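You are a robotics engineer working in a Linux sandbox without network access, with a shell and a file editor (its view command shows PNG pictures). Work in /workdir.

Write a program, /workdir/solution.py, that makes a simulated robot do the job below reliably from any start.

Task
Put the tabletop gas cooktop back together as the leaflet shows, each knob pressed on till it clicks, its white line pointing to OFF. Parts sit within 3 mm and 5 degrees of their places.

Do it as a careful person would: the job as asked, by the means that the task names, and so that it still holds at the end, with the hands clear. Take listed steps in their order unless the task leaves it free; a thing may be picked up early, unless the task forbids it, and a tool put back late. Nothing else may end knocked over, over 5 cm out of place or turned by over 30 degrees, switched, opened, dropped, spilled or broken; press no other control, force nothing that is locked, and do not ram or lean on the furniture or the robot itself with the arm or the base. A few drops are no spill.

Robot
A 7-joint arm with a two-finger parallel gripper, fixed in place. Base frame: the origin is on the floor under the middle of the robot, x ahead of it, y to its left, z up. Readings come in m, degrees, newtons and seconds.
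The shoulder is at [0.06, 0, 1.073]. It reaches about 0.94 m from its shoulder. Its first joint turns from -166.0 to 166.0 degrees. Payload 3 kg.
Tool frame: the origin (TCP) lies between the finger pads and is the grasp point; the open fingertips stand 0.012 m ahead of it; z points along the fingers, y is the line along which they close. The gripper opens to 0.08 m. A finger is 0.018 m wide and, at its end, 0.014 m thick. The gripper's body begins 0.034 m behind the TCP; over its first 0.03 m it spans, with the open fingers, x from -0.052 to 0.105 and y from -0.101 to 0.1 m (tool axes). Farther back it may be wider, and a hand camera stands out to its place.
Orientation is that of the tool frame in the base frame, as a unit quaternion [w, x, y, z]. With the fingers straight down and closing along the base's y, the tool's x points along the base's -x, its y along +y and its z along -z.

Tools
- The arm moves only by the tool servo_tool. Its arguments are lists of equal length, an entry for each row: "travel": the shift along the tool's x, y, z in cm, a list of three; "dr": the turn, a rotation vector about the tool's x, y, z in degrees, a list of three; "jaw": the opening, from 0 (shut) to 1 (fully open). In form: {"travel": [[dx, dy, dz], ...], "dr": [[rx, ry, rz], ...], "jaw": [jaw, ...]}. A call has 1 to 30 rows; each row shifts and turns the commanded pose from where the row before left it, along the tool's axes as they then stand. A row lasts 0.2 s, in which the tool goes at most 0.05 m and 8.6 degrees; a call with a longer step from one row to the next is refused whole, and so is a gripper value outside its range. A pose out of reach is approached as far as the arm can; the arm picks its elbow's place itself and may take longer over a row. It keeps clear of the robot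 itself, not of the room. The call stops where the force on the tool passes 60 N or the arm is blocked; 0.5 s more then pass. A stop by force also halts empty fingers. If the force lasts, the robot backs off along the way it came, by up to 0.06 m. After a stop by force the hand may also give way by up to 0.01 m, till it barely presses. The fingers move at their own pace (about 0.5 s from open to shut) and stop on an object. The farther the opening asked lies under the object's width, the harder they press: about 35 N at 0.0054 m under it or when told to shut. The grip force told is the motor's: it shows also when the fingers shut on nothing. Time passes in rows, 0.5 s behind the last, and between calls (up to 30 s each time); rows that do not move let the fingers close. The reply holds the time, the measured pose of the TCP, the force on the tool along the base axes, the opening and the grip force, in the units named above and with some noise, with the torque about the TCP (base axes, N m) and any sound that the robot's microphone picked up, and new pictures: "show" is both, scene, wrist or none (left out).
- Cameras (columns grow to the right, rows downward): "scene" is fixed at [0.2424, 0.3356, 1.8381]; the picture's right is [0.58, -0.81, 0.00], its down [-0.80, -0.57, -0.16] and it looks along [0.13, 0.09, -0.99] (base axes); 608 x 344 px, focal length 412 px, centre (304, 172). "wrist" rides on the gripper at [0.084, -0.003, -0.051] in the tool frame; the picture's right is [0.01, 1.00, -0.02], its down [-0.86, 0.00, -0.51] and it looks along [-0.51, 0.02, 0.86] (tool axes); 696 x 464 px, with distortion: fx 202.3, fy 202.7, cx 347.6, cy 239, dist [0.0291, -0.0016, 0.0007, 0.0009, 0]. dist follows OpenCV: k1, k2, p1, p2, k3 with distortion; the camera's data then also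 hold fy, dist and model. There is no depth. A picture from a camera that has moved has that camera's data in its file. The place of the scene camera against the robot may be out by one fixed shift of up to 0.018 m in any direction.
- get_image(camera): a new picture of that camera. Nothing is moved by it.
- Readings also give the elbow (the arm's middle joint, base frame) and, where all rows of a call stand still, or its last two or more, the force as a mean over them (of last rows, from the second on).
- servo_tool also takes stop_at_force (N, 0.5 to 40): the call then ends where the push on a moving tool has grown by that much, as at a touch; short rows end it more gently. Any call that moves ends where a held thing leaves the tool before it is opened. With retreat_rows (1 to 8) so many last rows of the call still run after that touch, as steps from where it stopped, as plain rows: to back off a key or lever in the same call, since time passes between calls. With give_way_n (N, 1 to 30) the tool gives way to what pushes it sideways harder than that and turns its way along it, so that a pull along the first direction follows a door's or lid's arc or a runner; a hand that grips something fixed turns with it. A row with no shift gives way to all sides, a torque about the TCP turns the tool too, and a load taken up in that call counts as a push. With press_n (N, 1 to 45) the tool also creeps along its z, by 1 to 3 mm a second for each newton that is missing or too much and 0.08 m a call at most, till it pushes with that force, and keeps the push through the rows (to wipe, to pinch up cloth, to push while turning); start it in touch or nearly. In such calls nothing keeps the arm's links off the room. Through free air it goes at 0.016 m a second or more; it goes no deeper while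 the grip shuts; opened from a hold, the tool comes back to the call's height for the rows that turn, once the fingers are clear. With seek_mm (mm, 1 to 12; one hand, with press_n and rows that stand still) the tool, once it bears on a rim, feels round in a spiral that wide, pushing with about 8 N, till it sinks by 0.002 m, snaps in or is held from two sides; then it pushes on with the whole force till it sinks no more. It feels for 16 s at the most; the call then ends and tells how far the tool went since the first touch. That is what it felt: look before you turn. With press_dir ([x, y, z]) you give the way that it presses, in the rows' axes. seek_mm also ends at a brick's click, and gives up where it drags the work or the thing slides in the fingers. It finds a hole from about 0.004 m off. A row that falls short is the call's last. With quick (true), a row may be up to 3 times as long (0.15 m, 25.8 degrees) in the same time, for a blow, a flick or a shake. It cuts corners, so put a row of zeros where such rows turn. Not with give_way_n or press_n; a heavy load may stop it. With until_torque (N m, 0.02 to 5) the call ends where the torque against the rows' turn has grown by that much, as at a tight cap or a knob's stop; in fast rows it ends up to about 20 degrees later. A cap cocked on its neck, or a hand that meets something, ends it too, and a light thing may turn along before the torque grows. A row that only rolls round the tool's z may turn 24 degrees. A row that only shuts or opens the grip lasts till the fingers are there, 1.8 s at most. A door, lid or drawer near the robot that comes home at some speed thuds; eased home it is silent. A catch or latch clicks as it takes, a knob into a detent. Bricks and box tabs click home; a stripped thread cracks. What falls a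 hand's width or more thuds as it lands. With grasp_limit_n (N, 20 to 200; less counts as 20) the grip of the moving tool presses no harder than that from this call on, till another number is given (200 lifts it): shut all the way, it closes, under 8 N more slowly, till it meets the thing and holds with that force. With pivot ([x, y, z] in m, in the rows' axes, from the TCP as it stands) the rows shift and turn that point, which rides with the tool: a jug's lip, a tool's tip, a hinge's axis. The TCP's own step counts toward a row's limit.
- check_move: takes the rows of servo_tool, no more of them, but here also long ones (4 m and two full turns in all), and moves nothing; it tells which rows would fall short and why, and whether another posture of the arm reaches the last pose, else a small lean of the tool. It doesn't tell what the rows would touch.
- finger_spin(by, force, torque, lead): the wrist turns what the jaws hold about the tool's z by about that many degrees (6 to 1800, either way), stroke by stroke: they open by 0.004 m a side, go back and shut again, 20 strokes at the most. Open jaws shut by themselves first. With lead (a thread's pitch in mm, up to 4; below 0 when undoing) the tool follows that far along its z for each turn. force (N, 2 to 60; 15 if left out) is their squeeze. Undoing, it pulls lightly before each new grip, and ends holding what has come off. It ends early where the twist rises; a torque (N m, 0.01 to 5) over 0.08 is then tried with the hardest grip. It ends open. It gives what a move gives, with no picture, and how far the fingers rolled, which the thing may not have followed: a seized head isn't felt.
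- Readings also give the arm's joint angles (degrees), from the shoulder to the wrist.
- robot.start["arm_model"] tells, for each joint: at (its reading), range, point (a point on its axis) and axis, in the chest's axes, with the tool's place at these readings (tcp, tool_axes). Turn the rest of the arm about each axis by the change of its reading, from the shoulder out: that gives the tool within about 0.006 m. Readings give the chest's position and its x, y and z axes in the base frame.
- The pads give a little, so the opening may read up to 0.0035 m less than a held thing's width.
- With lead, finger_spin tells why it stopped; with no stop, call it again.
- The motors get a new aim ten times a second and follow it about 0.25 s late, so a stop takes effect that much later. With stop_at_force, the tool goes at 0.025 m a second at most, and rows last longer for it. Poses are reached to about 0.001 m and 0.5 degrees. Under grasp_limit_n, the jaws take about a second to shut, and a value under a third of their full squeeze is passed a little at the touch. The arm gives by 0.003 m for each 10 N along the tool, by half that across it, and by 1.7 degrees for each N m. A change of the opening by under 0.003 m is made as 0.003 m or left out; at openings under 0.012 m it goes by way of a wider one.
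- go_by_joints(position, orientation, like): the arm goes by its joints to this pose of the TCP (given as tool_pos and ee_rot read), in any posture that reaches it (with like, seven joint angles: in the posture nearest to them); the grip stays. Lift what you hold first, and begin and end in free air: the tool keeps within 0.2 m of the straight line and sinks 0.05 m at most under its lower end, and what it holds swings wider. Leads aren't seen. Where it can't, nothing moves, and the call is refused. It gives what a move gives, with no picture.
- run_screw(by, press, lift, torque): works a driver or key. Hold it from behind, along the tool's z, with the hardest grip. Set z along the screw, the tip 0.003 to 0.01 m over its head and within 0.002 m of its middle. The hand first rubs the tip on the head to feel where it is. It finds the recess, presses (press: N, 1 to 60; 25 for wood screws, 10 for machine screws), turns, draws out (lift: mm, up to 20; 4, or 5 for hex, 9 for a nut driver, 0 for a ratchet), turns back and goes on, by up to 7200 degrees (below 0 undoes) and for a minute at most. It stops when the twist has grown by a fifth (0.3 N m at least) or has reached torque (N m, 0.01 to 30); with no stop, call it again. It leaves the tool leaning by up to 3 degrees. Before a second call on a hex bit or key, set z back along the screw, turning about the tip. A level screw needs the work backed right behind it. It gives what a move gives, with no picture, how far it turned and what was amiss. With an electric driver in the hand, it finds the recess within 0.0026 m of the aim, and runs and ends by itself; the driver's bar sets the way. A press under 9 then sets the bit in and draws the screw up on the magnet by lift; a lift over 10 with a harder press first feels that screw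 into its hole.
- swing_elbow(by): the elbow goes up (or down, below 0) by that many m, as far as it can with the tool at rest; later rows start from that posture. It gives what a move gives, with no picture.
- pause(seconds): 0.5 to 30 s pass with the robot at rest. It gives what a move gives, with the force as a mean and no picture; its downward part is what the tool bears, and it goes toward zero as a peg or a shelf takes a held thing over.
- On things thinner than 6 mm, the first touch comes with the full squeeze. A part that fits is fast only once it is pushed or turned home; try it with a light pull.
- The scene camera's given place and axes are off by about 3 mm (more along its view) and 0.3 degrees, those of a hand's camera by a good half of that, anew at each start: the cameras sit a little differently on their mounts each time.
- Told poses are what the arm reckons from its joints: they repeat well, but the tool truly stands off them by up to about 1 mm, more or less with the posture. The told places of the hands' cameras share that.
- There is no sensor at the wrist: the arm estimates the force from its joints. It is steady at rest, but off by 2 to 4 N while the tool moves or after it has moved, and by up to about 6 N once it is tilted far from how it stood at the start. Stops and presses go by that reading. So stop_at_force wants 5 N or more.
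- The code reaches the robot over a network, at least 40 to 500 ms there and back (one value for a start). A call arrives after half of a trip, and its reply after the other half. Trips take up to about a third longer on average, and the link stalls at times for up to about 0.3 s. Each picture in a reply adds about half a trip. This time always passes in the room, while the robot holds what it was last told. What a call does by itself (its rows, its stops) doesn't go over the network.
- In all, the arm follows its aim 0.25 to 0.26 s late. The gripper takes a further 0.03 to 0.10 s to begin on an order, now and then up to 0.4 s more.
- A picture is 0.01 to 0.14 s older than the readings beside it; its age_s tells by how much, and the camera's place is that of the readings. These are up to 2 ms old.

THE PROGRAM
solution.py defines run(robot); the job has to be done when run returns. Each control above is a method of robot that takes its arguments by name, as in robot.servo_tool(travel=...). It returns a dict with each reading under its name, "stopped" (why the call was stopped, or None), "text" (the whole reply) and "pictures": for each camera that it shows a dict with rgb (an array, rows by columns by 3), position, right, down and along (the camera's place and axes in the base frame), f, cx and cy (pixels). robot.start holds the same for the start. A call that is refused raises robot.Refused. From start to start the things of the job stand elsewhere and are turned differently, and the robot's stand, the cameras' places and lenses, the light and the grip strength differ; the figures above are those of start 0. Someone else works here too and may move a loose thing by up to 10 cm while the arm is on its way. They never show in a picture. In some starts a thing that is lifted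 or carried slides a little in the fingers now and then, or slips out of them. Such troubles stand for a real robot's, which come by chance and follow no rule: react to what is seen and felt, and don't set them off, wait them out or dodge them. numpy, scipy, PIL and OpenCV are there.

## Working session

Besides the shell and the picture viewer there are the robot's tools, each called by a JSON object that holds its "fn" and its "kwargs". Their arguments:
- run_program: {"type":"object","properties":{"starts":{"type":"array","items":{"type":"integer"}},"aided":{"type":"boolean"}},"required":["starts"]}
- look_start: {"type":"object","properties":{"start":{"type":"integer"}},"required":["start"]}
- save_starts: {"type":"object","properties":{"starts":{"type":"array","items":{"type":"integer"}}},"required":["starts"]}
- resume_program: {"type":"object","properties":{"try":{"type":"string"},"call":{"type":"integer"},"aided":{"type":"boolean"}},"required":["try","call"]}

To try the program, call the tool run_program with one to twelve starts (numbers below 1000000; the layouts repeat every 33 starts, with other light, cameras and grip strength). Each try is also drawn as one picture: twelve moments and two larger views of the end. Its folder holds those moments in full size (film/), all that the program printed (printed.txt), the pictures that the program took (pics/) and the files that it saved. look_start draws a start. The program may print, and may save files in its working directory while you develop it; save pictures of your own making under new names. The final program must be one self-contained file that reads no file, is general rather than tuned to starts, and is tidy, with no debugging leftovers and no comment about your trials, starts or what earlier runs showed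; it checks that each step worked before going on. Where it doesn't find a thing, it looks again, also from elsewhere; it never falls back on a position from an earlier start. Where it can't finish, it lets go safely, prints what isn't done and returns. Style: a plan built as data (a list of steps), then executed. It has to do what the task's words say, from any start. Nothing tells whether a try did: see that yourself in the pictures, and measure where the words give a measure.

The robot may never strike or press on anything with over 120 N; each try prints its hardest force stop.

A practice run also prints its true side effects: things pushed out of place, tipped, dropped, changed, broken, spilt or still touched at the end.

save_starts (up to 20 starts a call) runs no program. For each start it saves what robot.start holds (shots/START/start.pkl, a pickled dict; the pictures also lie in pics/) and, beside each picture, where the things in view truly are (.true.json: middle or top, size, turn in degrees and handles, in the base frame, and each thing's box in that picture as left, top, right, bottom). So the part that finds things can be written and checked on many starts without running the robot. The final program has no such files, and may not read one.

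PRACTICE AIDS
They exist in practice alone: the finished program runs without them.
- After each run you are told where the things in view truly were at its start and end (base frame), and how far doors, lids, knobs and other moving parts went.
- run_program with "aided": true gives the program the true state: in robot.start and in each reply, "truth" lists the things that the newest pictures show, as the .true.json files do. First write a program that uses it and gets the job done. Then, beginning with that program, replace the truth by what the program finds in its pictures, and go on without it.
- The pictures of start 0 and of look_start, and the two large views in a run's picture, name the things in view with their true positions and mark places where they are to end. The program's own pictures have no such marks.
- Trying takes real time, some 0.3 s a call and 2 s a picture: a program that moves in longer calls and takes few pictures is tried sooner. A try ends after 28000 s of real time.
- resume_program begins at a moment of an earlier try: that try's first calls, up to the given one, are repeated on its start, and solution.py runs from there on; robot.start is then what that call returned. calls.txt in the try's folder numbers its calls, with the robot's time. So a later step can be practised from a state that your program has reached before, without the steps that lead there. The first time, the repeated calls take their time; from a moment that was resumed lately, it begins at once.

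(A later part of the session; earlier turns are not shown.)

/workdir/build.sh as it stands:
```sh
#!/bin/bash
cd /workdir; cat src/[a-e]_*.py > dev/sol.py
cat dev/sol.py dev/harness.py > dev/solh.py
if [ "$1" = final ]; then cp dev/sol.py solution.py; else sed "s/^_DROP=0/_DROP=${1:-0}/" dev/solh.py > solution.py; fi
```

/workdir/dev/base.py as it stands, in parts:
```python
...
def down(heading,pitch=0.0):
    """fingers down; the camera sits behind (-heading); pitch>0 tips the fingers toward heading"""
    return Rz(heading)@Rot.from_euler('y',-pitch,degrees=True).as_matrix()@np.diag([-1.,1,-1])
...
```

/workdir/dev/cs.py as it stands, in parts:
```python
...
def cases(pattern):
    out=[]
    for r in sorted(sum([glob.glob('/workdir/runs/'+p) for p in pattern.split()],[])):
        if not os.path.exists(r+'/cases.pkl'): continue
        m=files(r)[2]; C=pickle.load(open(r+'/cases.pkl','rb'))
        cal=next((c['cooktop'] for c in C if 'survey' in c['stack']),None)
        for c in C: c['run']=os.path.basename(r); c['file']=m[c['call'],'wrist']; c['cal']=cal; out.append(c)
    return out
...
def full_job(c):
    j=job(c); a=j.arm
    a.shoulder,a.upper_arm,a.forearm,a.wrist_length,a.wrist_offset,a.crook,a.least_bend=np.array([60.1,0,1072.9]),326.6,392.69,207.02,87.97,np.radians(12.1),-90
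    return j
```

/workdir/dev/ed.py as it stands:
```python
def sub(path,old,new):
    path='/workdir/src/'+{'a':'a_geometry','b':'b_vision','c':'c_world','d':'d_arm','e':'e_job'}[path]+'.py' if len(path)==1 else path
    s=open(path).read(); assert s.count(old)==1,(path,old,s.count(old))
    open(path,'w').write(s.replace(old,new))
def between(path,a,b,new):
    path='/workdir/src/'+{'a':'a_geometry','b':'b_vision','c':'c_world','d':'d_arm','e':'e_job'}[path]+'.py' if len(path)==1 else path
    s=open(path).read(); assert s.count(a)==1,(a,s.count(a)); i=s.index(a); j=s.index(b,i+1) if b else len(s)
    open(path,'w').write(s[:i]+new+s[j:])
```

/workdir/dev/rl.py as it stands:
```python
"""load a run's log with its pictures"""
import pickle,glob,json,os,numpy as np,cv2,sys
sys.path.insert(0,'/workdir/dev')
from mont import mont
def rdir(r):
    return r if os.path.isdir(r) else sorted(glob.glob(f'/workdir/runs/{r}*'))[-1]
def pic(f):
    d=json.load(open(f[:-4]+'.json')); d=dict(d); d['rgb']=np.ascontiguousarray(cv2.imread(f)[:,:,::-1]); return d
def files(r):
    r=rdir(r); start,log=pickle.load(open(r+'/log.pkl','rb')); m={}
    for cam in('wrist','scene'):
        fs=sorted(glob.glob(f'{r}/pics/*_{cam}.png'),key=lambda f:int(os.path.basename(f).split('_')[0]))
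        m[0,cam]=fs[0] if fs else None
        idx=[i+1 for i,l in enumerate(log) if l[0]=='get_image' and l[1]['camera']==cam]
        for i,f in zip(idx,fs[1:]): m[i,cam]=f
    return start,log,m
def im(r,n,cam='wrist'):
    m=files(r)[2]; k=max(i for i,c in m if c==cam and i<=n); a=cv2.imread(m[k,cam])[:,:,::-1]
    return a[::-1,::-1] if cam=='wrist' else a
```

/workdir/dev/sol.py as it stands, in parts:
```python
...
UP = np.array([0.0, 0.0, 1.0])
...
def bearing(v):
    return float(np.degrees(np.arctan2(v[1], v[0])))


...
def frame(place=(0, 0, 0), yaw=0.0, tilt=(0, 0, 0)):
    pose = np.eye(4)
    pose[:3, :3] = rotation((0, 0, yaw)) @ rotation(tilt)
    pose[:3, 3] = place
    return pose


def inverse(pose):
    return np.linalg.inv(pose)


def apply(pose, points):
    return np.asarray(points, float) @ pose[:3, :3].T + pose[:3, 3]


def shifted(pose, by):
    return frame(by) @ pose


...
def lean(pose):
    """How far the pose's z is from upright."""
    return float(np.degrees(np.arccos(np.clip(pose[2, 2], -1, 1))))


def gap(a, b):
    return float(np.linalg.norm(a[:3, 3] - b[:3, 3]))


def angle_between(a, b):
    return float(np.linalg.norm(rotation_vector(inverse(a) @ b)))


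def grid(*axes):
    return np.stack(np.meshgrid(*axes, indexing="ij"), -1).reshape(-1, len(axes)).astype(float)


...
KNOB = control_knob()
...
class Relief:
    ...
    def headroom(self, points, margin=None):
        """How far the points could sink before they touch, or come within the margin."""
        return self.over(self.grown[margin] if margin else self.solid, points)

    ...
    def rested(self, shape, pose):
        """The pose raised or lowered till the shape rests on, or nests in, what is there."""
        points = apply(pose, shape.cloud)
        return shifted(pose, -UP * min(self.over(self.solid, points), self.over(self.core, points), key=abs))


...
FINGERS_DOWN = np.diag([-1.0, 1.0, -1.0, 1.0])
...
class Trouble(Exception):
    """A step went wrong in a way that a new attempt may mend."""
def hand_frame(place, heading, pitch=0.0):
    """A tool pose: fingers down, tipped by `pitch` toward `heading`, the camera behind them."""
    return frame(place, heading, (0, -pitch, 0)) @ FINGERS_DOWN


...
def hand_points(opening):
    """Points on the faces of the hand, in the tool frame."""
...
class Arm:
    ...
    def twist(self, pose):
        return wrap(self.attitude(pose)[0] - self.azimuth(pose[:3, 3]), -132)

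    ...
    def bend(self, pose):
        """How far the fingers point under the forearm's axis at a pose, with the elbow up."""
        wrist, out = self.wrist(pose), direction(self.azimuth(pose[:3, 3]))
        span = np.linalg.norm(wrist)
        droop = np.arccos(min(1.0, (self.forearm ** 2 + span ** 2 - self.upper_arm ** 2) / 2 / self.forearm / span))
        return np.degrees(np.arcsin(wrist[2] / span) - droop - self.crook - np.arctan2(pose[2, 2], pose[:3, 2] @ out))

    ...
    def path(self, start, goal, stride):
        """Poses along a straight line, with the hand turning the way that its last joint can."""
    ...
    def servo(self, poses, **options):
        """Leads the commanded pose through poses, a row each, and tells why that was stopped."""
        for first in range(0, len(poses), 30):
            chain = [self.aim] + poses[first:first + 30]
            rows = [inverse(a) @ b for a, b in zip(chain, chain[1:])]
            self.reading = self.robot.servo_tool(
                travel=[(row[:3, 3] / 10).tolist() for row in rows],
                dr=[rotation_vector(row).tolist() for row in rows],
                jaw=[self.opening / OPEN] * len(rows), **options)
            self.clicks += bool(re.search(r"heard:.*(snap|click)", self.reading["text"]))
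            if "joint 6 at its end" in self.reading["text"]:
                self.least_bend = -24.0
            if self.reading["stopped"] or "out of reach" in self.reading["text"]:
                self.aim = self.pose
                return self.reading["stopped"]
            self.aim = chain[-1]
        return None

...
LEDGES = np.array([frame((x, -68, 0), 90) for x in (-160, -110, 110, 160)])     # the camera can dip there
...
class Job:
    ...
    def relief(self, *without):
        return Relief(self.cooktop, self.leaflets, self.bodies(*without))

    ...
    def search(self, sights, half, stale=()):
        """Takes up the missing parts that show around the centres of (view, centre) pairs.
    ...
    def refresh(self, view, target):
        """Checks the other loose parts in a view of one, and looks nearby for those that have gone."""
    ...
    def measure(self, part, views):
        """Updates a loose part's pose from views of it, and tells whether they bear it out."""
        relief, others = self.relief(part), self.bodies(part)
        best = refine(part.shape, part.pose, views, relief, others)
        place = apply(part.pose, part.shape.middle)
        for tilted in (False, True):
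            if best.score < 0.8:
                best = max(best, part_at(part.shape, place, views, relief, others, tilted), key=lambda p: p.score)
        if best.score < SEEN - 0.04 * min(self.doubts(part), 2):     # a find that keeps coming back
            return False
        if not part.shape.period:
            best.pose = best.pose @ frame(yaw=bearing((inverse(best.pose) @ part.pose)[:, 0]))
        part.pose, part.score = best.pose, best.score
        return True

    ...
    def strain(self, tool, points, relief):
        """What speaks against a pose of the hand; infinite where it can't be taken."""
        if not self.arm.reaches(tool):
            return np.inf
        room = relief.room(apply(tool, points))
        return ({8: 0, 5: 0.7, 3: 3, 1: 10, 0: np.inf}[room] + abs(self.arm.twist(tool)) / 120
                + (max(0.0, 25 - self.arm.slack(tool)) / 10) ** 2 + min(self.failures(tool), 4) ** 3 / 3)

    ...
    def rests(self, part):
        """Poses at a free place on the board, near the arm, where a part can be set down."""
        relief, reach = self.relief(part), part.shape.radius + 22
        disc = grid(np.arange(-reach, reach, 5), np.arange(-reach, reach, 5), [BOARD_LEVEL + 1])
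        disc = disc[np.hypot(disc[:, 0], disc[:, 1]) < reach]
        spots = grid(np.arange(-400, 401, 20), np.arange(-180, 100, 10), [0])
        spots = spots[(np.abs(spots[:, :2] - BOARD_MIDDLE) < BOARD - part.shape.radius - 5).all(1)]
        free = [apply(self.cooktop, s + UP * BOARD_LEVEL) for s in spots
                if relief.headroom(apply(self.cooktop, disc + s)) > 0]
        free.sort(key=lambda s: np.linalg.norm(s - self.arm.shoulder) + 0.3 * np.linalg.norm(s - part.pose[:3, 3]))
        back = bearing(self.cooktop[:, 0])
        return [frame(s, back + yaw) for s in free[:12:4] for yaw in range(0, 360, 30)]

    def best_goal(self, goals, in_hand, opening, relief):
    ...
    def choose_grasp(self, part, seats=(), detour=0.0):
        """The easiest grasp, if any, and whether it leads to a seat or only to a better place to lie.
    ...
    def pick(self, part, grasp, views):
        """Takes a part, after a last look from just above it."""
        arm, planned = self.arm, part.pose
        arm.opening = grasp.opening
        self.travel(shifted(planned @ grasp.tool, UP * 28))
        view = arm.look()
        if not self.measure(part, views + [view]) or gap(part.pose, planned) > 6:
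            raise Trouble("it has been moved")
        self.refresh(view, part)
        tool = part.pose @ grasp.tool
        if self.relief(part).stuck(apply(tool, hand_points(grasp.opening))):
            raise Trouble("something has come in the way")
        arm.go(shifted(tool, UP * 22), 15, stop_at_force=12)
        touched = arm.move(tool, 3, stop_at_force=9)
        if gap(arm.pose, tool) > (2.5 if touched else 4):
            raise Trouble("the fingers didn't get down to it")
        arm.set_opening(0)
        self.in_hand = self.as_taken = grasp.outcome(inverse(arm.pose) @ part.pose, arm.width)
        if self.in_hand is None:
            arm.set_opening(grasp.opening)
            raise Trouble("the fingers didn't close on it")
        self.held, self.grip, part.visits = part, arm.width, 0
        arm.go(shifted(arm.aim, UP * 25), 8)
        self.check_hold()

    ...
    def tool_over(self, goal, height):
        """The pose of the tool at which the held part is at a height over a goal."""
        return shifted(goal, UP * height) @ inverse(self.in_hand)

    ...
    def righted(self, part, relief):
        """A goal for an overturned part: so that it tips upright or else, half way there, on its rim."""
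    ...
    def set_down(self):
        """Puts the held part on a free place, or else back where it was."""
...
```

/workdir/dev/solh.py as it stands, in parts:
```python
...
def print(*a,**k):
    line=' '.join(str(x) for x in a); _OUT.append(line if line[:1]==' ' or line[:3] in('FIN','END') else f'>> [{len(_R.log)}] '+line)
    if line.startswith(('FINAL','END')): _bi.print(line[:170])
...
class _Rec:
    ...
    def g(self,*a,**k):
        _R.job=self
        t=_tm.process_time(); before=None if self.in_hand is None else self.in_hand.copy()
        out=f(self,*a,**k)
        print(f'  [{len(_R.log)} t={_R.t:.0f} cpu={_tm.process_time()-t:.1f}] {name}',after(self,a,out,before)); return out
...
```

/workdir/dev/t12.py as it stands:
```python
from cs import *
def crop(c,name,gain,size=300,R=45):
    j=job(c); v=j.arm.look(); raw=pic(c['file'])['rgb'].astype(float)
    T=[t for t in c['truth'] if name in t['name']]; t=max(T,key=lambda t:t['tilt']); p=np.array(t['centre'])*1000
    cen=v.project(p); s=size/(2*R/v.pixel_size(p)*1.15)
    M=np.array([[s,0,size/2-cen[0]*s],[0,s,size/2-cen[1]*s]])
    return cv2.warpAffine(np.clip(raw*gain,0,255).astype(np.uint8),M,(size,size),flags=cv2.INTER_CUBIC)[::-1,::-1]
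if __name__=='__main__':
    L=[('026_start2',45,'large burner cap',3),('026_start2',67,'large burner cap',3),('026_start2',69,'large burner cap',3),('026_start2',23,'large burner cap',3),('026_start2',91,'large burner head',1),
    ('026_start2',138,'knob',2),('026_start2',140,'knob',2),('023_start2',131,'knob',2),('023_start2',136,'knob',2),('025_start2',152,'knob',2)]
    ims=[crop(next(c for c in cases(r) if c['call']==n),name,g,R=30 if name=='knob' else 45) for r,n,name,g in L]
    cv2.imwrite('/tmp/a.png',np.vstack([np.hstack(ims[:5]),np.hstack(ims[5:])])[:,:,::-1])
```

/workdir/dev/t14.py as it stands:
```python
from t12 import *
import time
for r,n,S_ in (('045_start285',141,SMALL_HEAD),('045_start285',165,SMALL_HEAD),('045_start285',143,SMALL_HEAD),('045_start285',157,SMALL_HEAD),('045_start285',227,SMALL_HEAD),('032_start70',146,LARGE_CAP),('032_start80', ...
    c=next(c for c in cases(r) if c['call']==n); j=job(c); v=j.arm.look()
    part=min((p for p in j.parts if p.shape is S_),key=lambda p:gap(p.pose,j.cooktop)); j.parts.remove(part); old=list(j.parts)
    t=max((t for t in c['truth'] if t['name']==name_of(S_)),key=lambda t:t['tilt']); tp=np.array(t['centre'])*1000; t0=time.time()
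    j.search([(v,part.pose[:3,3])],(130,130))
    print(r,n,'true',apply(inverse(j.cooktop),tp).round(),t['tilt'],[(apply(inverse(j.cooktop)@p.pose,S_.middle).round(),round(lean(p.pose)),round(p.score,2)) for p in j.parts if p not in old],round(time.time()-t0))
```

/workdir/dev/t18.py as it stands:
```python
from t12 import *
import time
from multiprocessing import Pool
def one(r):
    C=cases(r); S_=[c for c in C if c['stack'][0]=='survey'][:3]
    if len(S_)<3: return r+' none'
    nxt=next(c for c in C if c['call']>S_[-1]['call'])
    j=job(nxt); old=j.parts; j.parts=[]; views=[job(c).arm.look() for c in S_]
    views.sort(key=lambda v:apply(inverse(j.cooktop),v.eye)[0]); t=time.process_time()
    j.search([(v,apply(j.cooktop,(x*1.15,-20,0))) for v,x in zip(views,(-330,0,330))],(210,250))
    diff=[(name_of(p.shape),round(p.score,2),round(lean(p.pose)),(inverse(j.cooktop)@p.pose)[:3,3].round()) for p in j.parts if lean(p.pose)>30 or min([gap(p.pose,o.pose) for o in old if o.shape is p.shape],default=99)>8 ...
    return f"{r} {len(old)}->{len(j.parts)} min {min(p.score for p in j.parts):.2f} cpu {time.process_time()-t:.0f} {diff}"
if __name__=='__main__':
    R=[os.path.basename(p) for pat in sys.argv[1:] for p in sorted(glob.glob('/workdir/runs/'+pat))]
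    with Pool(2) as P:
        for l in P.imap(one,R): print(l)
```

```bash
cd /workdir && python - <<'E'
import sys; sys.path.insert(0,'dev')
from ed import *
sub('d','''if "joint 6 at its end" in self.reading["text"]:''','''if re.search(r"[56](, 7)? at its end", self.reading["text"]):''')
sub('e','''        if not part.shape.period:
            best.pose = best.pose @ frame(yaw=bearing((inverse(best.pose) @ part.pose)[:, 0]))
        part.pose, part.score = best.pose, best.score
''','''        turn, period = bearing((inverse(best.pose) @ part.pose)[:, 0]), part.shape.period or 1
        part.pose, part.score = best.pose @ frame(yaw=round(turn / period) * period), best.score
''')
sub('e','''        if not self.measure(part, views + [view]) or gap(part.pose, planned) > 6:
            raise Trouble("it has been moved")
        self.refresh(view, part)
        tool = part.pose @ grasp.tool
''','''        seen = self.measure(part, views + [view])
        tool = min((part.pose @ frame(yaw=yaw) @ grasp.tool for yaw in (0, 180)),     # a knob's ends look alike
                   key=lambda pose: angle_between(pose, arm.aim))
        if not seen or gap(part.pose, planned) > 6 or angle_between(tool, arm.aim) > 25:
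            raise Trouble("it has been moved")
        self.refresh(view, part)
''')
E
./build.sh; grep -E 'choose_grasp|release|DROP|^>>' runs/046_start151/trace.txt | tail -52 | head -40 | cut -c1-150
```

```text
  [409] release at [-163.  -181.8  -32.7] yaw -14 lean 89.8 F [1.3, -0.7, -1.6]
  [417 t=603 cpu=0.1] choose_grasp w=35 cost 35.8 fits=False at [ 4.9 -0.1 -2.2] twist -28 tilt 10 slack 241
  [431] release at [ -79.8 -192.9  -31.9] yaw 14 lean 90.4 F [0.6, 1.4, -0.2]
  [439 t=633 cpu=0.2] choose_grasp w=35 cost 31.1 fits=False at [ 5.9 -0.  -2.3] twist -4 tilt 20 slack 219
  [453] release at [ -80.1 -182.3  -33.9] yaw 34 lean 90.2 F [0.3, -0.8, -1.4]
  [461 t=664 cpu=0.2] choose_grasp w=35 cost 35.9 fits=False at [-4.8  0.  -2.2] twist -1 tilt 10 slack 248
  [475] release at [ -80.1 -183.1  -32.3] yaw -107 lean 90.7 F [0.9, 0.6, -1.3]
>> [478] right knob: no grasp lets it be fitted
  [483 t=695 cpu=0.2] choose_grasp w=35 cost 35.9 fits=False at [ 4.8 -0.  -2.2] twist 1 tilt 10 slack 253
>> [486] right knob: something has come in the way
  [491 t=706 cpu=0.2] choose_grasp w=35 cost 36.2 fits=False at [-4.8  0.  -2.2] twist 1 tilt 10 slack 253
>> [494] right knob: something has come in the way
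  [499 t=716 cpu=0.3] choose_grasp w=35 cost 36.1 fits=False at [ 4.8 -0.  -2.2] twist 1 tilt 10 slack 253
  [513] release at [ -20.  -192.9  -32.1] yaw 93 lean 91.3 F [0.0, 0.9, 0.9]
  [521 t=747 cpu=0.2] choose_grasp w=35 cost 30.9 fits=False at [ 5.9  0.  -2.3] twist 1 tilt 20 slack 223
  [535] release at [ -19.6 -183.3  -32.2] yaw 44 lean 90.1 F [-0.5, 1.4, 2.3]
  [543 t=778 cpu=0.2] choose_grasp w=35 cost 36.3 fits=False at [-4.8 -0.  -2.3] twist 8 tilt 10 slack 249
  [557] release at [ -20.1 -182.6  -32.1] yaw -73 lean 91.2 F [0.9, -0.6, 0.3]
  [565 t=809 cpu=0.2] choose_grasp w=35 cost 35.9 fits=False at [-4.8 -0.  -2.2] twist 5 tilt 10 slack 246
>> [568] right knob: something has come in the way
  [573 t=820 cpu=0.2] choose_grasp w=35 cost 35.8 fits=False at [-4.9 -0.  -2.2] twist 5 tilt 10 slack 246
  [587] release at [ -20.  -183.1  -32.1] yaw -70 lean 90.7 F [0.9, 1.5, -0.3]
  [595 t=854 cpu=0.2] choose_grasp w=35 cost 41.1 fits=False at [ 3.4 -0.  -1.9] twist 1 tilt 0 slack 274
  [609] release at [109.9 -81.   16.9] yaw -78 lean 89.2 F [0.5, 0.2, 1.3]
  [616 t=889 cpu=0.2] choose_grasp w=35 cost 36.7 fits=False at [-4.8  0.2 -2.3] twist 18 tilt 10 slack 127
  [629] release at [  39.9 -193.2  -32. ] yaw 171 lean 89.7 F [-0.5, 0.5, -0.5]
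  [637 t=926 cpu=0.1] choose_grasp w=35 cost 31.1 fits=False at [-5.9 -0.  -2.3] twist 13 tilt 20 slack 215
  [651] release at [   0.1 -182.2  -32.2] yaw -105 lean 90.5 F [-0.6, 0.5, 0.5]
>> [654] right knob: no grasp lets it be fitted
  [659 t=956 cpu=0.2] choose_grasp w=35 cost 36.0 fits=False at [-4.8 -0.  -2.2] twist 4 tilt 10 slack 248
>> [662] right knob: something has come in the way
  [667 t=967 cpu=0.2] choose_grasp w=35 cost 37.8 fits=False at [-3.3  0.  -2. ] twist 184 tilt 0 slack 282
  [681] release at [  -7.3 -181.7  -31.9] yaw -53 lean 90.2 F [1.1, 0.2, 0.3]
  [689 t=1003 cpu=0.2] choose_grasp w=35 cost 41.8 fits=False at [ 4.3 -0.2 -3.1] twist 154 tilt 10 slack 310
>> [702] right knob: the arm didn't get to its aim
>> [707] right knob: the arm didn't get to its aim
>> [712] right knob: the arm didn't get to its aim
>> [717] right knob: the arm didn't get to its aim
>> [723] right knob: the arm didn't get to its aim
>> [728] withdrawing: row 1 steps farther than a row can; nothing moved
```

```bash
cd /workdir && python - <<'E'
import sys; sys.path.insert(0,'dev')
from ed import *
between('e','    def righted(','    def set_down(','''    def righted(self, part, relief):
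        """A goal for an overturned part: so that it tips upright or else, half way there, on its rim."""
        points, best = hand_points(self.grip + 7), (np.inf, None)
        patch = grid(range(-33, 34, 3), range(-33, 34, 3), [1])
        ledges = [p for p in self.cooktop @ LEDGES if relief.headroom(apply(p, patch)) > 0]
        for rest, pitch in itertools.product(self.rests(part) + ledges, range(-48, 55, 3)):
            goal = hand_frame((0, 0, 0), bearing(rest[:, 0]), pitch) @ self.in_hand
            goal = relief.rested(part.shape, shifted(goal, rest[:3, 3] - apply(goal, part.shape.middle)))
            cost = min(max(lean(goal), 12) / 3, 18 + abs(lean(goal) - 90) / 2) + abs(pitch) / 50
            if cost < best[0]:
                cost += self.strain(self.tool_over(goal, 0), points, relief)
            if cost < best[0] and lean(goal) > 54:      # it will have to be taken again, from its top's side
                hub, top = apply(goal, part.shape.hub) + UP * 8, bearing(goal[:, 2])
                cost += min(15, *(self.strain(hand_frame(hub, top + 90 + 90 * side, 40 * side), points, relief)
                                  for side in (-1, 1)))
            best = min(best, (cost, goal), key=lambda b: b[0])
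        return best[1]

''')
E
./build.sh; cd dev; python - <<'E'
from cs import *
import time
for c in [c for c in cases('046_start151') if c['call']>400 and c['stack'][:2]==['check_hold','pick']][:12]:
    j=full_job(c); t=time.time(); part=j.held; r=j.relief(); g=j.righted(part,r); tool=j.tool_over(g,0)
    l=inverse(j.cooktop)@g
    # fall back to 122
    top=bearing(g[:,2]); p=r.rested(KNOB,frame(g[:3,3],top,(0,122,0))); j.held=None; part.pose=p
    gr,f=j.choose_grasp(part)
    print(c['call'],l[:3,3],round(lean(g)),'top',round(bearing(l[:,2])),'twist',round(j.arm.twist(tool)),'bend',round(j.arm.bend(tool)),'next',round(gr.cost),round(lean(p@gr.tool@FINGERS_DOWN)),round(j.arm.bend(p@gr.tool)),round(time.time()-t,1))
E
```

```text
403 [-162.9  -180.07  -36.63] 52 top 74 twist -12 bend -20 next 31 20 46 0.8
425 [-140.   -167.38  -31.42] 108 top -90 twist 171 bend 25 next 17 48 -54 1.0
447 [109.99 -78.41  13.29] 52 top 90 twist 16 bend -40 next 36 10 52 1.0
469 [ -79.98 -183.3   -32.7 ] 91 top 90 twist -2 bend -16 next 31 20 48 1.0
507 [ -79.99 -183.3   -32.7 ] 91 top 90 twist -2 bend -16 next 31 20 48 1.0
529 [110.03 -78.37  13.23] 51 top 90 twist 16 bend -40 next 36 10 52 1.0
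551 [   0.01 -157.71  -31.2 ] 112 top -90 twist 187 bend 21 next 17 48 -54 1.0
581 [   0.06 -157.64  -31.23] 112 top -90 twist 187 bend 21 next 17 48 -54 1.0
603 [109.98 -81.3   17.29] 89 top 90 twist 16 bend -14 next 31 20 66 0.9
624 [  86.05 -169.43  -31.16] 114 top -120 twist 166 bend 22 next 17 48 -51 1.0
645 [109.95 -78.37  13.24] 51 top 90 twist 16 bend -40 next 36 10 52 1.0
675 [109.99 -55.39  18.6 ] 108 top -90 twist 15 bend 62 next 13 48 -33 0.8
```

```bash
cd /workdir && python - <<'E'
import sys; sys.path.insert(0,'dev')
from ed import *
sub('e','''        """Poses at a free place on the board, near the arm, where a part can be set down."""''','''        """Poses on the board where a part can be set down: near the arm or, to turn it over, anywhere."""''')
sub('e','''        back = bearing(self.cooktop[:, 0])
        return [frame(s, back + yaw) for s in free[:12:4] for yaw in range(0, 360, 30)]
''','''        chosen, back = free[:12:4], bearing(self.cooktop[:, 0])
        for spot in free if part.overturned else ():
            if all(np.linalg.norm(spot - other) > 110 for other in chosen):
                chosen.append(spot)
        return [frame(spot, back + yaw) for spot in chosen[:12] for yaw in range(0, 360, 30)]
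''')
E
./build.sh; cd dev; cat > t32.py <<'E'
from cs import *
import time
for c in [c for c in cases('046_start151') if c['call']>400 and c['stack'][:2]==['check_hold','pick']][:12]:
    j=full_job(c); t=time.time(); part=j.held; r=j.relief(); g=j.righted(part,r); tool=j.tool_over(g,0)
    l=inverse(j.cooktop)@g
    top=bearing(g[:,2]); p=r.rested(KNOB,frame(g[:3,3],top,(0,122,0))); j.held=None; part.pose=p
    gr,f=j.choose_grasp(part)
    print(c['call'],l[:3,3],round(lean(g)),'top',round(bearing(l[:,2])),'twist',round(j.arm.twist(tool)),'bend',round(j.arm.bend(tool)),'next',round(gr.cost),round(lean(p@gr.tool@FINGERS_DOWN)),round(j.arm.bend(p@gr.tool)),round(time.time()-t,1))
E
python t32.py
```

```text
403 [-336.02 -192.69  -32.7 ] 90 top 107 twist 1 bend 47 next 17 48 97 2.2
425 [-373.35 -191.52  -32.7 ] 90 top 120 twist -2 bend -7 next 17 48 102 2.1
447 [-313.36 -191.53  -32.7 ] 91 top 120 twist 3 bend 4 next 17 48 96 2.2
469 [-313.34 -191.51  -32.7 ] 91 top 120 twist 3 bend -10 next 17 48 96 2.2
507 [-313.34 -191.51  -32.7 ] 91 top 120 twist 3 bend -10 next 17 48 96 2.2
529 [-373.33 -191.51  -32.7 ] 90 top 120 twist -2 bend 8 next 17 48 102 2.3
551 [-373.36 -191.52  -32.7 ] 91 top 120 twist -2 bend -7 next 17 48 102 2.3
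581 [-373.4  -191.55  -32.7 ] 91 top 120 twist -2 bend -7 next 17 48 102 2.3
603 [-373.37 -191.52  -32.7 ] 92 top 120 twist -2 bend -21 next 17 48 102 2.2
624 [-313.31 -191.49  -32.71] 90 top 120 twist 3 bend -15 next 17 48 96 2.3
645 [-353.39 -191.55  -32.7 ] 90 top 120 twist -1 bend 7 next 17 48 100 2.3
675 [-366.64 -191.52  -32.7 ] 90 top 60 twist 118 bend 1 next 17 48 65 2.2
```

```bash
cd /workdir/dev && nproc && (timeout 550 python t14.py | cut -c1-190) 
```

```text
2
045_start285 141 true [   7. -148.  -30.] 90 [(array([  16., -148.,  -28.]), 87, 0.58)] 3
045_start285 165 true [   7. -148.  -30.] 90 [(array([   8., -148.,  -28.]), 90, 0.69)] 2
045_start285 143 true [   7. -148.  -30.] 90 [] 9
045_start285 157 true [   7. -148.  -30.] 90 [] 9
045_start285 227 true [   7. -148.  -30.] 90 [] 9
032_start70 146 true [-19. -80.  12.] 12 [(array([-19., -81.,  12.]), 10, 0.73)] 0
032_start80 254 true [-97. -67.  21.] 90 [(array([-104.,   -1.,   57.]), 8, 0.62)] 6
032_start80 256 true [-97. -67.  21.] 90 [(array([-96., -68.,  22.]), 90, 0.79)] 7
032_start76 177 true [121. -40.  13.] 19 [(array([121., -44.,  21.]), 156, 0.78)] 9
032_start76 179 true [121. -40.  13.] 19 [(array([121., -41.,  13.]), 21, 0.76)] 9
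031_start72 102 true [ -90. -162.  -41.] 180 [(array([ -91., -162.,  -38.]), 180, 0.78)] 3
031_start72 104 true [ -90. -162.  -41.] 180 [(array([ -90., -162.,  -39.]), 180, 0.74)] 2
031_start72 186 true [ -90. -162.  -41.] 180 [(array([ -90., -162.,  -40.]), 180, 0.78)] 2
031_start72 188 true [ -90. -162.  -41.] 180 [(array([ -90., -162.,  -39.]), 180, 0.72)] 2
031_start70 84 true [-128. -180.  -39.] 180 [(array([-128., -181.,  -39.]), 180, 0.85)] 3
031_start70 331 true [-34. -91.  21.] 47 [(array([-34., -91.,  20.]), 48, 0.78)] 21
031_start67 162 true [-49. -32.  13.] 17 [(array([-48., -33.,  12.]), 17, 0.74)] 9
```

```bash
cd /workdir/dev && (timeout 570 python t18.py '046*' '043*' '036*' | cut -c1-190); cd ..; ./build.sh 0.5
```

```text
046_start135 10->10 min 0.74 cpu 16 []
046_start151 10->10 min 0.70 cpu 10 []
046_start206 10->10 min 0.64 cpu 15 []
046_start218 9->9 min 0.70 cpu 19 []
046_start239 10->10 min 0.70 cpu 15 []
046_start247 10->10 min 0.76 cpu 10 []
046_start281 10->10 min 0.66 cpu 16 []
046_start285 10->10 min 0.73 cpu 10 []
043_start105 10->10 min 0.71 cpu 10 []
043_start166 10->10 min 0.74 cpu 11 []
043_start205 10->10 min 0.78 cpu 11 []
043_start236 10->10 min 0.74 cpu 21 []
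043_start237 10->10 min 0.67 cpu 16 []
043_start251 9->9 min 0.77 cpu 11 []
036_start100 10->10 min 0.78 cpu 11 []
036_start102 10->10 min 0.74 cpu 11 []
036_start103 10->10 min 0.74 cpu 10 []
036_start105 none
036_start106 10->10 min 0.66 cpu 16 []
036_start107 10->10 min 0.61 cpu 15 []
036_start109 10->10 min 0.76 cpu 10 []
036_start99 10->10 min 0.75 cpu 10 []
```

{"fn": "run_program", "kwargs": {"starts": [331,334,336,339,341,343,346,348,350,352], "aided": true}}

```text
start 331: the program ran to its end; ended at 551 s after 386 calls; force stops 0; side effects: none; picture: runs/047_start331/film.png
truly, at the start (base frame, m): large drip bowl middle [0.574, 0.509, 0.76], turned -80.0 degrees; large burner head middle [0.523, 0.333, 0.761], turned -12.0 degrees; large burner cap middle [0.605, 0.126, 0.758], turned -26.0 degrees; large pan support middle [0.747, 0.549, 0.777], turned -80.0 degrees; small drip bowl middle [0.682, -0.246, 0.76], turned -70.0 degrees; small burner head middle [0.602, 0.038, 0.761], turned 104.0 degrees; small burner cap middle [0.565, 0.251, 0.758], turned -114.0 degrees; small pan support middle [0.916, -0.177, 0.777], turned -124.0 degrees; cooktop knob middle [0.569, 0.624, 0.764], turned -72.0 degrees; cooktop knob middle [0.708, -0.149, 0.764], turned 111.0 degrees
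truly, at the end (base frame, m): large drip bowl middle [0.772, 0.331, 0.81], turned -94.0 degrees; large burner head middle [0.773, 0.33, 0.818], turned -72.0 degrees; large burner cap middle [0.772, 0.33, 0.829], turned -31.0 degrees; large pan support middle [0.772, 0.332, 0.827], turned -80.0 degrees; small drip bowl middle [0.809, 0.114, 0.81], turned -61.0 degrees; small burner head middle [0.81, 0.113, 0.818], turned 88.0 degrees; small burner cap middle [0.81, 0.113, 0.829], turned -148.0 degrees; small pan support middle [0.809, 0.114, 0.827], turned -170.0 degrees; cooktop knob middle [0.666, 0.251, 0.816], turned -81.0 degrees; cooktop knob middle [0.681, 0.162, 0.816], turned -80.0 degrees; tabletop gas cooktop middle [0.764, 0.222, 0.784], turned -80.0 degrees; cooktop board middle [0.719, 0.214, 0.747], turned -80.0 degrees; cooktop leaflet middle [1.036, 0.269, 0.875], turned -87.0 degrees
FINAL OK 1.3/-0 0.6/-0 2.0/-0 1.2/-0 1.0/-1 1.2/-1 2.1/-0/y0 0.6/-0/y0 1.0/-1/y-1 0.4/-1/y0 clicks 2
END cpu 66 calls 386 t 551 fmax 50

start 334: the program ran to its end; ended at 665 s after 431 calls; force stops 0; side effects: none; picture: runs/047_start334/film.png
truly, at the start (base frame, m): large drip bowl middle [0.494, 0.497, 0.766], turned -79.0 degrees; large burner head middle [0.502, 0.312, 0.767], turned 23.0 degrees; large burner cap middle [0.526, 0.134, 0.764], turned -153.0 degrees; large pan support middle [0.666, 0.54, 0.783], turned -79.0 degrees; small drip bowl middle [0.595, -0.129, 0.766], turned 58.0 degrees; small burner head middle [0.538, 0.007, 0.767], turned 150.0 degrees; small burner cap middle [0.505, 0.219, 0.764], turned 60.0 degrees; small pan support middle [0.809, -0.205, 0.783], turned -158.0 degrees; cooktop knob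 middle [0.516, 0.621, 0.77], turned -11.0 degrees; cooktop knob middle [0.65, -0.269, 0.766], turned 101.0 degrees
truly, at the end (base frame, m): large drip bowl middle [0.696, 0.32, 0.816], turned -113.0 degrees; large burner head middle [0.696, 0.321, 0.824], turned 126.0 degrees; large burner cap middle [0.695, 0.321, 0.835], turned -144.0 degrees; large pan support middle [0.696, 0.32, 0.833], turned -79.0 degrees; small drip bowl middle [0.735, 0.104, 0.816], turned 83.0 degrees; small burner head middle [0.736, 0.104, 0.824], turned 171.0 degrees; small burner cap middle [0.736, 0.104, 0.835], turned -152.0 degrees; small pan support middle [0.736, 0.104, 0.833], turned 11.0 degrees; cooktop knob middle [0.59, 0.24, 0.822], turned -78.0 degrees; cooktop knob middle [0.607, 0.152, 0.822], turned -79.0 degrees; tabletop gas cooktop middle [0.689, 0.213, 0.79], turned -79.0 degrees; cooktop board middle [0.644, 0.204, 0.753], turned -79.0 degrees; cooktop leaflet middle [0.95, 0.248, 0.881], turned -78.0 degrees
FINAL OK 1.4/-1 1.7/-1 0.6/-1 1.1/-1 0.5/-2 1.1/-2 1.4/-1/y0 1.1/-1/y0 0.7/-2/y1 0.4/-2/y0 clicks 2
END cpu 119 calls 431 t 665 fmax 20

start 336: the program ran to its end; ended at 892 s after 292 calls; force stops 0; side effects: none; picture: runs/047_start336/film.png
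truly, at the start (base frame, m): large drip bowl middle [0.092, 0.695, 0.753], turned -35.0 degrees; large burner head middle [0.179, 0.575, 0.754], turned -66.0 degrees; large burner cap middle [0.359, 0.466, 0.752], turned -88.0 degrees; large pan support middle [0.185, 0.846, 0.77], turned -35.0 degrees; small drip bowl middle [0.668, 0.271, 0.753], turned 86.0 degrees; small burner head middle [0.304, 0.515, 0.754], turned 81.0 degrees; small burner cap middle [0.451, 0.371, 0.752], turned -24.0 degrees; small pan support middle [0.794, 0.486, 0.77], turned 47.0 degrees; cooktop knob middle [-0.025, 0.779, 0.755], turned -115.0 degrees; cooktop knob middle [0.637, 0.442, 0.757], turned 93.0 degrees; cooktop board middle [0.403, 0.59, 0.74], turned -35.0 degrees; tabletop gas cooktop middle [0.429, 0.628, 0.777], turned -35.0 degrees
truly, at the end (base frame, m): large drip bowl middle [0.358, 0.71, 0.803], turned -54.0 degrees; large burner head middle [0.359, 0.709, 0.811], turned 28.0 degrees; large burner cap middle [0.359, 0.466, 0.752], turned -88.0 degrees; large pan support middle [0.185, 0.846, 0.77], turned -35.0 degrees; small drip bowl middle [0.54, 0.583, 0.803], turned 106.0 degrees; small burner head middle [0.488, 0.567, 0.824], turned 81.0 degrees; small burner cap middle [0.451, 0.371, 0.752], turned -24.0 degrees; small pan support middle [0.794, 0.486, 0.77], turned 47.0 degrees; cooktop knob middle [-0.025, 0.779, 0.755], turned -115.0 degrees; cooktop knob middle [0.637, 0.442, 0.757], turned 93.0 degrees; tabletop gas cooktop middle [0.429, 0.628, 0.777], turned -35.0 degrees; cooktop board middle [0.403, 0.59, 0.74], turned -35.0 degrees; cooktop leaflet middle [0.616, 0.855, 0.869], turned -46.0 degrees
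FINAL BAD 0.7/-1 1.5/-1 0.8/-1 53.0/12/t59 243.4/-72 229.4/-72 220.7/-51/y0 273.4/-51/y-8 327.1/-53/y128 239.1/-53/y128 clicks 0
END cpu 550 calls 292 t 892 fmax 3

start 339: the program ran to its end; ended at 877 s after 505 calls; force stops 0; side effects: none; picture: runs/047_start339/film.png
truly, at the start (base frame, m): large drip bowl middle [0.066, 0.577, 0.758], turned -40.0 degrees; large burner head middle [0.135, 0.446, 0.759], turned -113.0 degrees; large burner cap middle [0.321, 0.303, 0.757], turned 123.0 degrees; large pan support middle [0.171, 0.72, 0.775], turned -40.0 degrees; small drip bowl middle [0.603, 0.093, 0.758], turned 43.0 degrees; small burner head middle [0.411, 0.234, 0.759], turned 159.0 degrees; small burner cap middle [0.269, 0.349, 0.757], turned -153.0 degrees; small pan support middle [0.689, 0.355, 0.775], turned -77.0 degrees; cooktop knob middle [-0.009, 0.673, 0.762], turned 172.0 degrees; cooktop knob middle [0.62, 0.248, 0.762], turned 41.0 degrees
truly, at the end (base frame, m): large drip bowl middle [0.333, 0.57, 0.808], turned -39.0 degrees; large burner head middle [0.331, 0.57, 0.816], turned -162.0 degrees; large burner cap middle [0.33, 0.571, 0.828], turned -174.0 degrees; large pan support middle [0.333, 0.57, 0.825], turned -129.0 degrees; small drip bowl middle [0.502, 0.43, 0.808], turned 75.0 degrees; small burner head middle [0.501, 0.429, 0.816], turned 140.0 degrees; small burner cap middle [0.501, 0.429, 0.828], turned -13.0 degrees; small pan support middle [0.502, 0.43, 0.825], turned -130.0 degrees; cooktop knob middle [0.303, 0.441, 0.814], turned -40.0 degrees; cooktop knob middle [0.372, 0.383, 0.814], turned -40.0 degrees; tabletop gas cooktop middle [0.396, 0.483, 0.782], turned -40.0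 degrees; cooktop board middle [0.367, 0.448, 0.745], turned -40.0 degrees; cooktop leaflet middle [0.576, 0.716, 0.874], turned -43.0 degrees
FINAL OK 0.7/-0 0.1/-0 1.4/-0 1.5/-0 2.5/-0 1.5/-0 0.7/-0/y1 0.1/-0/y-0 0.5/-1/y-0 1.1/-1/y-0 clicks 2
END cpu 142 calls 505 t 877 fmax 15

start 341: the program ran to its end; ended at 571 s after 386 calls; force stops 0; side effects: none; picture: runs/047_start341/film.png
truly, at the start (base frame, m): large drip bowl middle [0.476, 0.475, 0.762], turned -79.0 degrees; large burner head middle [0.482, 0.117, 0.763], turned -156.0 degrees; large burner cap middle [0.453, 0.327, 0.761], turned -27.0 degrees; large pan support middle [0.648, 0.518, 0.779], turned -79.0 degrees; small drip bowl middle [0.551, -0.161, 0.762], turned -110.0 degrees; small burner head middle [0.533, -0.008, 0.763], turned 71.0 degrees; small burner cap middle [0.48, 0.231, 0.761], turned 46.0 degrees; small pan support middle [0.82, -0.136, 0.779], turned 124.0 degrees; cooktop knob middle [0.506, 0.592, 0.766], turned -82.0 degrees; cooktop knob middle [0.61, -0.271, 0.766], turned 168.0 degrees; cooktop board middle [0.625, 0.183, 0.749], turned -79.0 degrees; tabletop gas cooktop middle [0.67, 0.192, 0.786], turned -79.0 degrees
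truly, at the end (base frame, m): large drip bowl middle [0.677, 0.3, 0.812], turned -113.0 degrees; large burner head middle [0.677, 0.3, 0.82], turned -8.0 degrees; large burner cap middle [0.677, 0.3, 0.832], turned -36.0 degrees; large pan support middle [0.678, 0.301, 0.829], turned -79.0 degrees; small drip bowl middle [0.719, 0.083, 0.812], turned -85.0 degrees; small burner head middle [0.717, 0.084, 0.82], turned 108.0 degrees; small burner cap middle [0.717, 0.084, 0.832], turned 0.0 degrees; small pan support middle [0.72, 0.083, 0.829], turned 101.0 degrees; cooktop knob middle [0.572, 0.219, 0.818], turned -78.0 degrees; cooktop knob middle [0.589, 0.13, 0.818], turned -80.0 degrees; tabletop gas cooktop middle [0.671, 0.192, 0.786], turned -79.0 degrees; cooktop board middle [0.626, 0.183, 0.749], turned -79.0 degrees; cooktop leaflet middle [0.958, 0.217, 0.878], turned -87.0 degrees
FINAL BAD 1.5/-1 2.7/-1 1.5/-1 1.1/-1 1.5/-1 1.1/-1 1.9/-1/y0 3.5/-1/y0 1.3/-2/y1 1.9/-2/y-1 clicks 2
END cpu 70 calls 386 t 571 fmax 55

start 343: the program ran to its end; ended at 849 s after 338 calls; force stops 0; side effects: none; picture: runs/047_start343/film.png
truly, at the start (base frame, m): large drip bowl middle [0.268, 0.62, 0.765], turned -52.0 degrees; large burner head middle [0.324, 0.498, 0.766], turned -147.0 degrees; large burner cap middle [0.459, 0.284, 0.764], turned 96.0 degrees; large pan support middle [0.402, 0.736, 0.782], turned -52.0 degrees; small drip bowl middle [0.633, 0.098, 0.765], turned -165.0 degrees; small burner head middle [0.544, 0.198, 0.766], turned -40.0 degrees; small burner cap middle [0.405, 0.375, 0.764], turned 131.0 degrees; small pan support middle [0.823, 0.196, 0.782], turned 145.0 degrees; cooktop knob middle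 [0.266, 0.764, 0.769], turned 171.0 degrees; cooktop knob middle [0.7, 0.019, 0.769], turned 126.0 degrees
truly, at the end (base frame, m): large drip bowl middle [0.527, 0.554, 0.815], turned -53.0 degrees; large burner head middle [0.526, 0.554, 0.823], turned -45.0 degrees; large burner cap middle [0.526, 0.554, 0.835], turned -93.0 degrees; large pan support middle [0.527, 0.554, 0.832], turned -52.0 degrees; small drip bowl middle [0.659, 0.379, 0.815], turned -138.0 degrees; small burner head middle [0.66, 0.379, 0.823], turned -25.0 degrees; small burner cap middle [0.659, 0.379, 0.835], turned 94.0 degrees; small pan support middle [0.787, 0.225, 0.809], turned -59.0 degrees; cooktop knob middle [0.266, 0.764, 0.769], turned 171.0 degrees; cooktop knob middle [0.7, 0.019, 0.769], turned 126.0 degrees; tabletop gas cooktop middle [0.569, 0.454, 0.789], turned -52.0 degrees; cooktop board middle [0.533, 0.426, 0.752], turned -52.0 degrees; cooktop leaflet middle [0.724, 0.665, 0.881], turned -50.0 degrees
FINAL BAD 1.2/-2 1.1/-2 0.7/-2 0.2/-2 0.7/-2 1.1/-2 1.2/-2/y0 199.4/-25/t112/y-7 387.6/-54/y-137 386.0/-54/y178 clicks 0
END cpu 861 calls 338 t 848 fmax 5

start 346: the program ran to its end; ended at 498 s after 400 calls; force stops 0; side effects: none; picture: runs/047_start346/film.png
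truly, at the start (base frame, m): large drip bowl middle [0.092, 0.651, 0.749], turned -43.0 degrees; large burner head middle [0.326, 0.385, 0.75], turned -27.0 degrees; large burner cap middle [0.153, 0.485, 0.748], turned -74.0 degrees; large pan support middle [0.205, 0.787, 0.766], turned -43.0 degrees; small drip bowl middle [0.616, 0.121, 0.749], turned 48.0 degrees; small burner head middle [0.404, 0.315, 0.75], turned 180.0 degrees; small burner cap middle [0.232, 0.455, 0.748], turned 166.0 degrees; small pan support middle [0.735, 0.363, 0.766], turned -50.0 degrees; cooktop knob middle [0.01, 0.731, 0.753], turned 179.0 degrees; cooktop knob middle [0.664, 0.269, 0.753], turned 26.0 degrees; cooktop board middle [0.385, 0.503, 0.736], turned -43.0 degrees; tabletop gas cooktop middle [0.417, 0.537, 0.773], turned -43.0 degrees
truly, at the end (base frame, m): large drip bowl middle [0.358, 0.627, 0.799], turned -51.0 degrees; large burner head middle [0.358, 0.627, 0.807], turned -18.0 degrees; large burner cap middle [0.358, 0.627, 0.819], turned -71.0 degrees; large pan support middle [0.358, 0.628, 0.816], turned -43.0 degrees; small drip bowl middle [0.519, 0.477, 0.799], turned 79.0 degrees; small burner head middle [0.519, 0.478, 0.807], turned 49.0 degrees; small burner cap middle [0.519, 0.477, 0.819], turned 166.0 degrees; small pan support middle [0.518, 0.477, 0.816], turned 47.0 degrees; cooktop knob middle [0.321, 0.501, 0.806], turned -43.0 degrees; cooktop knob middle [0.387, 0.439, 0.806], turned -43.0 degrees; tabletop gas cooktop middle [0.417, 0.537, 0.773], turned -43.0 degrees; cooktop board middle [0.385, 0.503, 0.736], turned -43.0 degrees; cooktop leaflet middle [0.604, 0.764, 0.865], turned -49.0 degrees
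FINAL OK 0.3/-1 0.8/-1 0.3/-1 1.4/-1 0.3/-1 0.8/-1 0.8/-1/y0 0.3/-1/y0 0.9/-0/y0 0.7/-0/y0 clicks 2
END cpu 56 calls 400 t 498 fmax 52

start 348: the program ran to its end; ended at 589 s after 387 calls; force stops 0; side effects: none; picture: runs/047_start348/film.png
truly, at the start (base frame, m): large drip bowl middle [0.192, 0.578, 0.755], turned -38.0 degrees; large burner head middle [0.267, 0.435, 0.756], turned 15.0 degrees; large burner cap middle [0.446, 0.329, 0.754], turned -72.0 degrees; large pan support middle [0.292, 0.724, 0.772], turned -38.0 degrees; small drip bowl middle [0.675, 0.218, 0.755], turned -42.0 degrees; small burner head middle [0.573, 0.228, 0.756], turned -144.0 degrees; small burner cap middle [0.362, 0.399, 0.754], turned 145.0 degrees; small pan support middle [0.834, 0.379, 0.772], turned 37.0 degrees; cooktop knob middle [0.183, 0.762, 0.759], turned 66.0 degrees; cooktop knob middle [0.798, 0.166, 0.759], turned 127.0 degrees
truly, at the end (base frame, m): large drip bowl middle [0.458, 0.58, 0.805], turned -60.0 degrees; large burner head middle [0.458, 0.579, 0.813], turned -58.0 degrees; large burner cap middle [0.458, 0.58, 0.825], turned -65.0 degrees; large pan support middle [0.458, 0.581, 0.822], turned -38.0 degrees; small drip bowl middle [0.633, 0.446, 0.805], turned -35.0 degrees; small burner head middle [0.632, 0.446, 0.813], turned 164.0 degrees; small burner cap middle [0.632, 0.446, 0.825], turned -167.0 degrees; small pan support middle [0.633, 0.446, 0.822], turned -38.0 degrees; cooktop knob middle [0.434, 0.45, 0.811], turned -38.0 degrees; cooktop knob middle [0.505, 0.395, 0.811], turned -38.0 degrees; tabletop gas cooktop middle [0.525, 0.495, 0.779], turned -38.0 degrees; cooktop board middle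 [0.497, 0.459, 0.742], turned -38.0 degrees; cooktop leaflet middle [0.649, 0.744, 0.871], turned -38.0 degrees
FINAL OK 0.4/-1 1.4/-1 0.6/-0 1.0/-0 0.4/-0 1.0/-0 1.4/-0/y-0 1.4/-0/y-0 0.9/-1/y-0 0.8/-1/y-0 clicks 2
END cpu 79 calls 387 t 589 fmax 26

start 350: the program ran to its end; ended at 751 s after 288 calls; force stops 0; side effects: none; picture: runs/047_start350/film.png
truly, at the start (base frame, m): large drip bowl middle [0.107, 0.594, 0.753], turned -46.0 degrees; large burner head middle [0.327, 0.291, 0.754], turned 77.0 degrees; large burner cap middle [0.177, 0.466, 0.752], turned -95.0 degrees; large pan support middle [0.305, 0.762, 0.77], turned 155.0 degrees; small drip bowl middle [0.556, 0.082, 0.753], turned 26.0 degrees; small burner head middle [0.242, 0.387, 0.754], turned 47.0 degrees; small burner cap middle [0.405, 0.21, 0.752], turned 53.0 degrees; small pan support middle [0.692, 0.24, 0.77], turned 153.0 degrees; cooktop knob middle [0.07, 0.707, 0.757], turned -92.0 degrees; cooktop knob middle [0.715, 0.136, 0.757], turned -98.0 degrees; tabletop gas cooktop middle [0.426, 0.463, 0.777], turned -46.0 degrees; cooktop board middle [0.393, 0.431, 0.74], turned -46.0 degrees
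truly, at the end (base frame, m): large drip bowl middle [0.372, 0.556, 0.803], turned -76.0 degrees; large burner head middle [0.371, 0.557, 0.811], turned 42.0 degrees; large burner cap middle [0.371, 0.557, 0.823], turned -64.0 degrees; large pan support middle [0.319, 0.69, 0.799], turned 154.0 degrees; small drip bowl middle [0.524, 0.4, 0.803], turned 36.0 degrees; small burner head middle [0.524, 0.399, 0.811], turned 37.0 degrees; small burner cap middle [0.524, 0.399, 0.823], turned 100.0 degrees; small pan support middle [0.692, 0.24, 0.77], turned 153.0 degrees; cooktop knob middle [0.07, 0.707, 0.757], turned -92.0 degrees; cooktop knob middle [0.715, 0.136, 0.757], turned -98.0 degrees; tabletop gas cooktop middle [0.426, 0.463, 0.777], turned -46.0 degrees; cooktop board middle [0.393, 0.431, 0.74], turned -46.0 degrees
FINAL BAD 1.4/-1 1.0/-1 0.6/-1 0.2/-1 0.6/-0 0.2/-0 142.7/-22/t26/y20 231.2/-51/y19 377.0/-53/y-46 398.5/-53/y-52 clicks 0
END cpu 716 calls 288 t 750 fmax 3

start 352: the program ran to its end; ended at 750 s after 404 calls; force stops 0; side effects: none; picture: runs/047_start352/film.png
truly, at the start (base frame, m): large drip bowl middle [0.159, 0.645, 0.761], turned -36.0 degrees; large burner head middle [0.411, 0.384, 0.762], turned -136.0 degrees; large burner cap middle [0.26, 0.504, 0.76], turned 132.0 degrees; large pan support middle [0.256, 0.793, 0.778], turned -36.0 degrees; small drip bowl middle [0.75, 0.36, 0.761], turned -67.0 degrees; small burner head middle [0.562, 0.304, 0.762], turned 178.0 degrees; small burner cap middle [0.34, 0.482, 0.76], turned 59.0 degrees; small pan support middle [0.85, 0.236, 0.775], turned -115.0 degrees; cooktop knob middle [0.133, 0.801, 0.765], turned 156.0 degrees; cooktop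 knob middle [0.725, 0.17, 0.765], turned -171.0 degrees; cooktop board middle [0.467, 0.532, 0.748], turned -36.0 degrees; tabletop gas cooktop middle [0.494, 0.569, 0.785], turned -36.0 degrees
truly, at the end (base frame, m): large drip bowl middle [0.425, 0.652, 0.811], turned -43.0 degrees; large burner head middle [0.425, 0.652, 0.819], turned -76.0 degrees; large burner cap middle [0.425, 0.651, 0.831], turned 117.0 degrees; large pan support middle [0.425, 0.652, 0.828], turned -36.0 degrees; small drip bowl middle [0.602, 0.522, 0.811], turned -1.0 degrees; small burner head middle [0.602, 0.522, 0.819], turned 143.0 degrees; small burner cap middle [0.602, 0.522, 0.831], turned 41.0 degrees; small pan support middle [0.602, 0.522, 0.828], turned -126.0 degrees; cooktop knob middle [0.404, 0.522, 0.817], turned -36.0 degrees; cooktop knob middle [0.476, 0.468, 0.817], turned -36.0 degrees; tabletop gas cooktop middle [0.495, 0.569, 0.785], turned -36.0 degrees; cooktop board middle [0.467, 0.532, 0.748], turned -36.0 degrees; cooktop leaflet middle [0.681, 0.779, 0.877], turned -34.0 degrees
FINAL OK 0.4/-1 0.3/-1 0.4/-1 0.3/-1 1.4/-1 0.3/-1 0.4/-1/y0 0.3/-1/y0 0.6/-1/y0 0.4/-1/y0 clicks 2
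END cpu 88 calls 404 t 749 fmax 14
```

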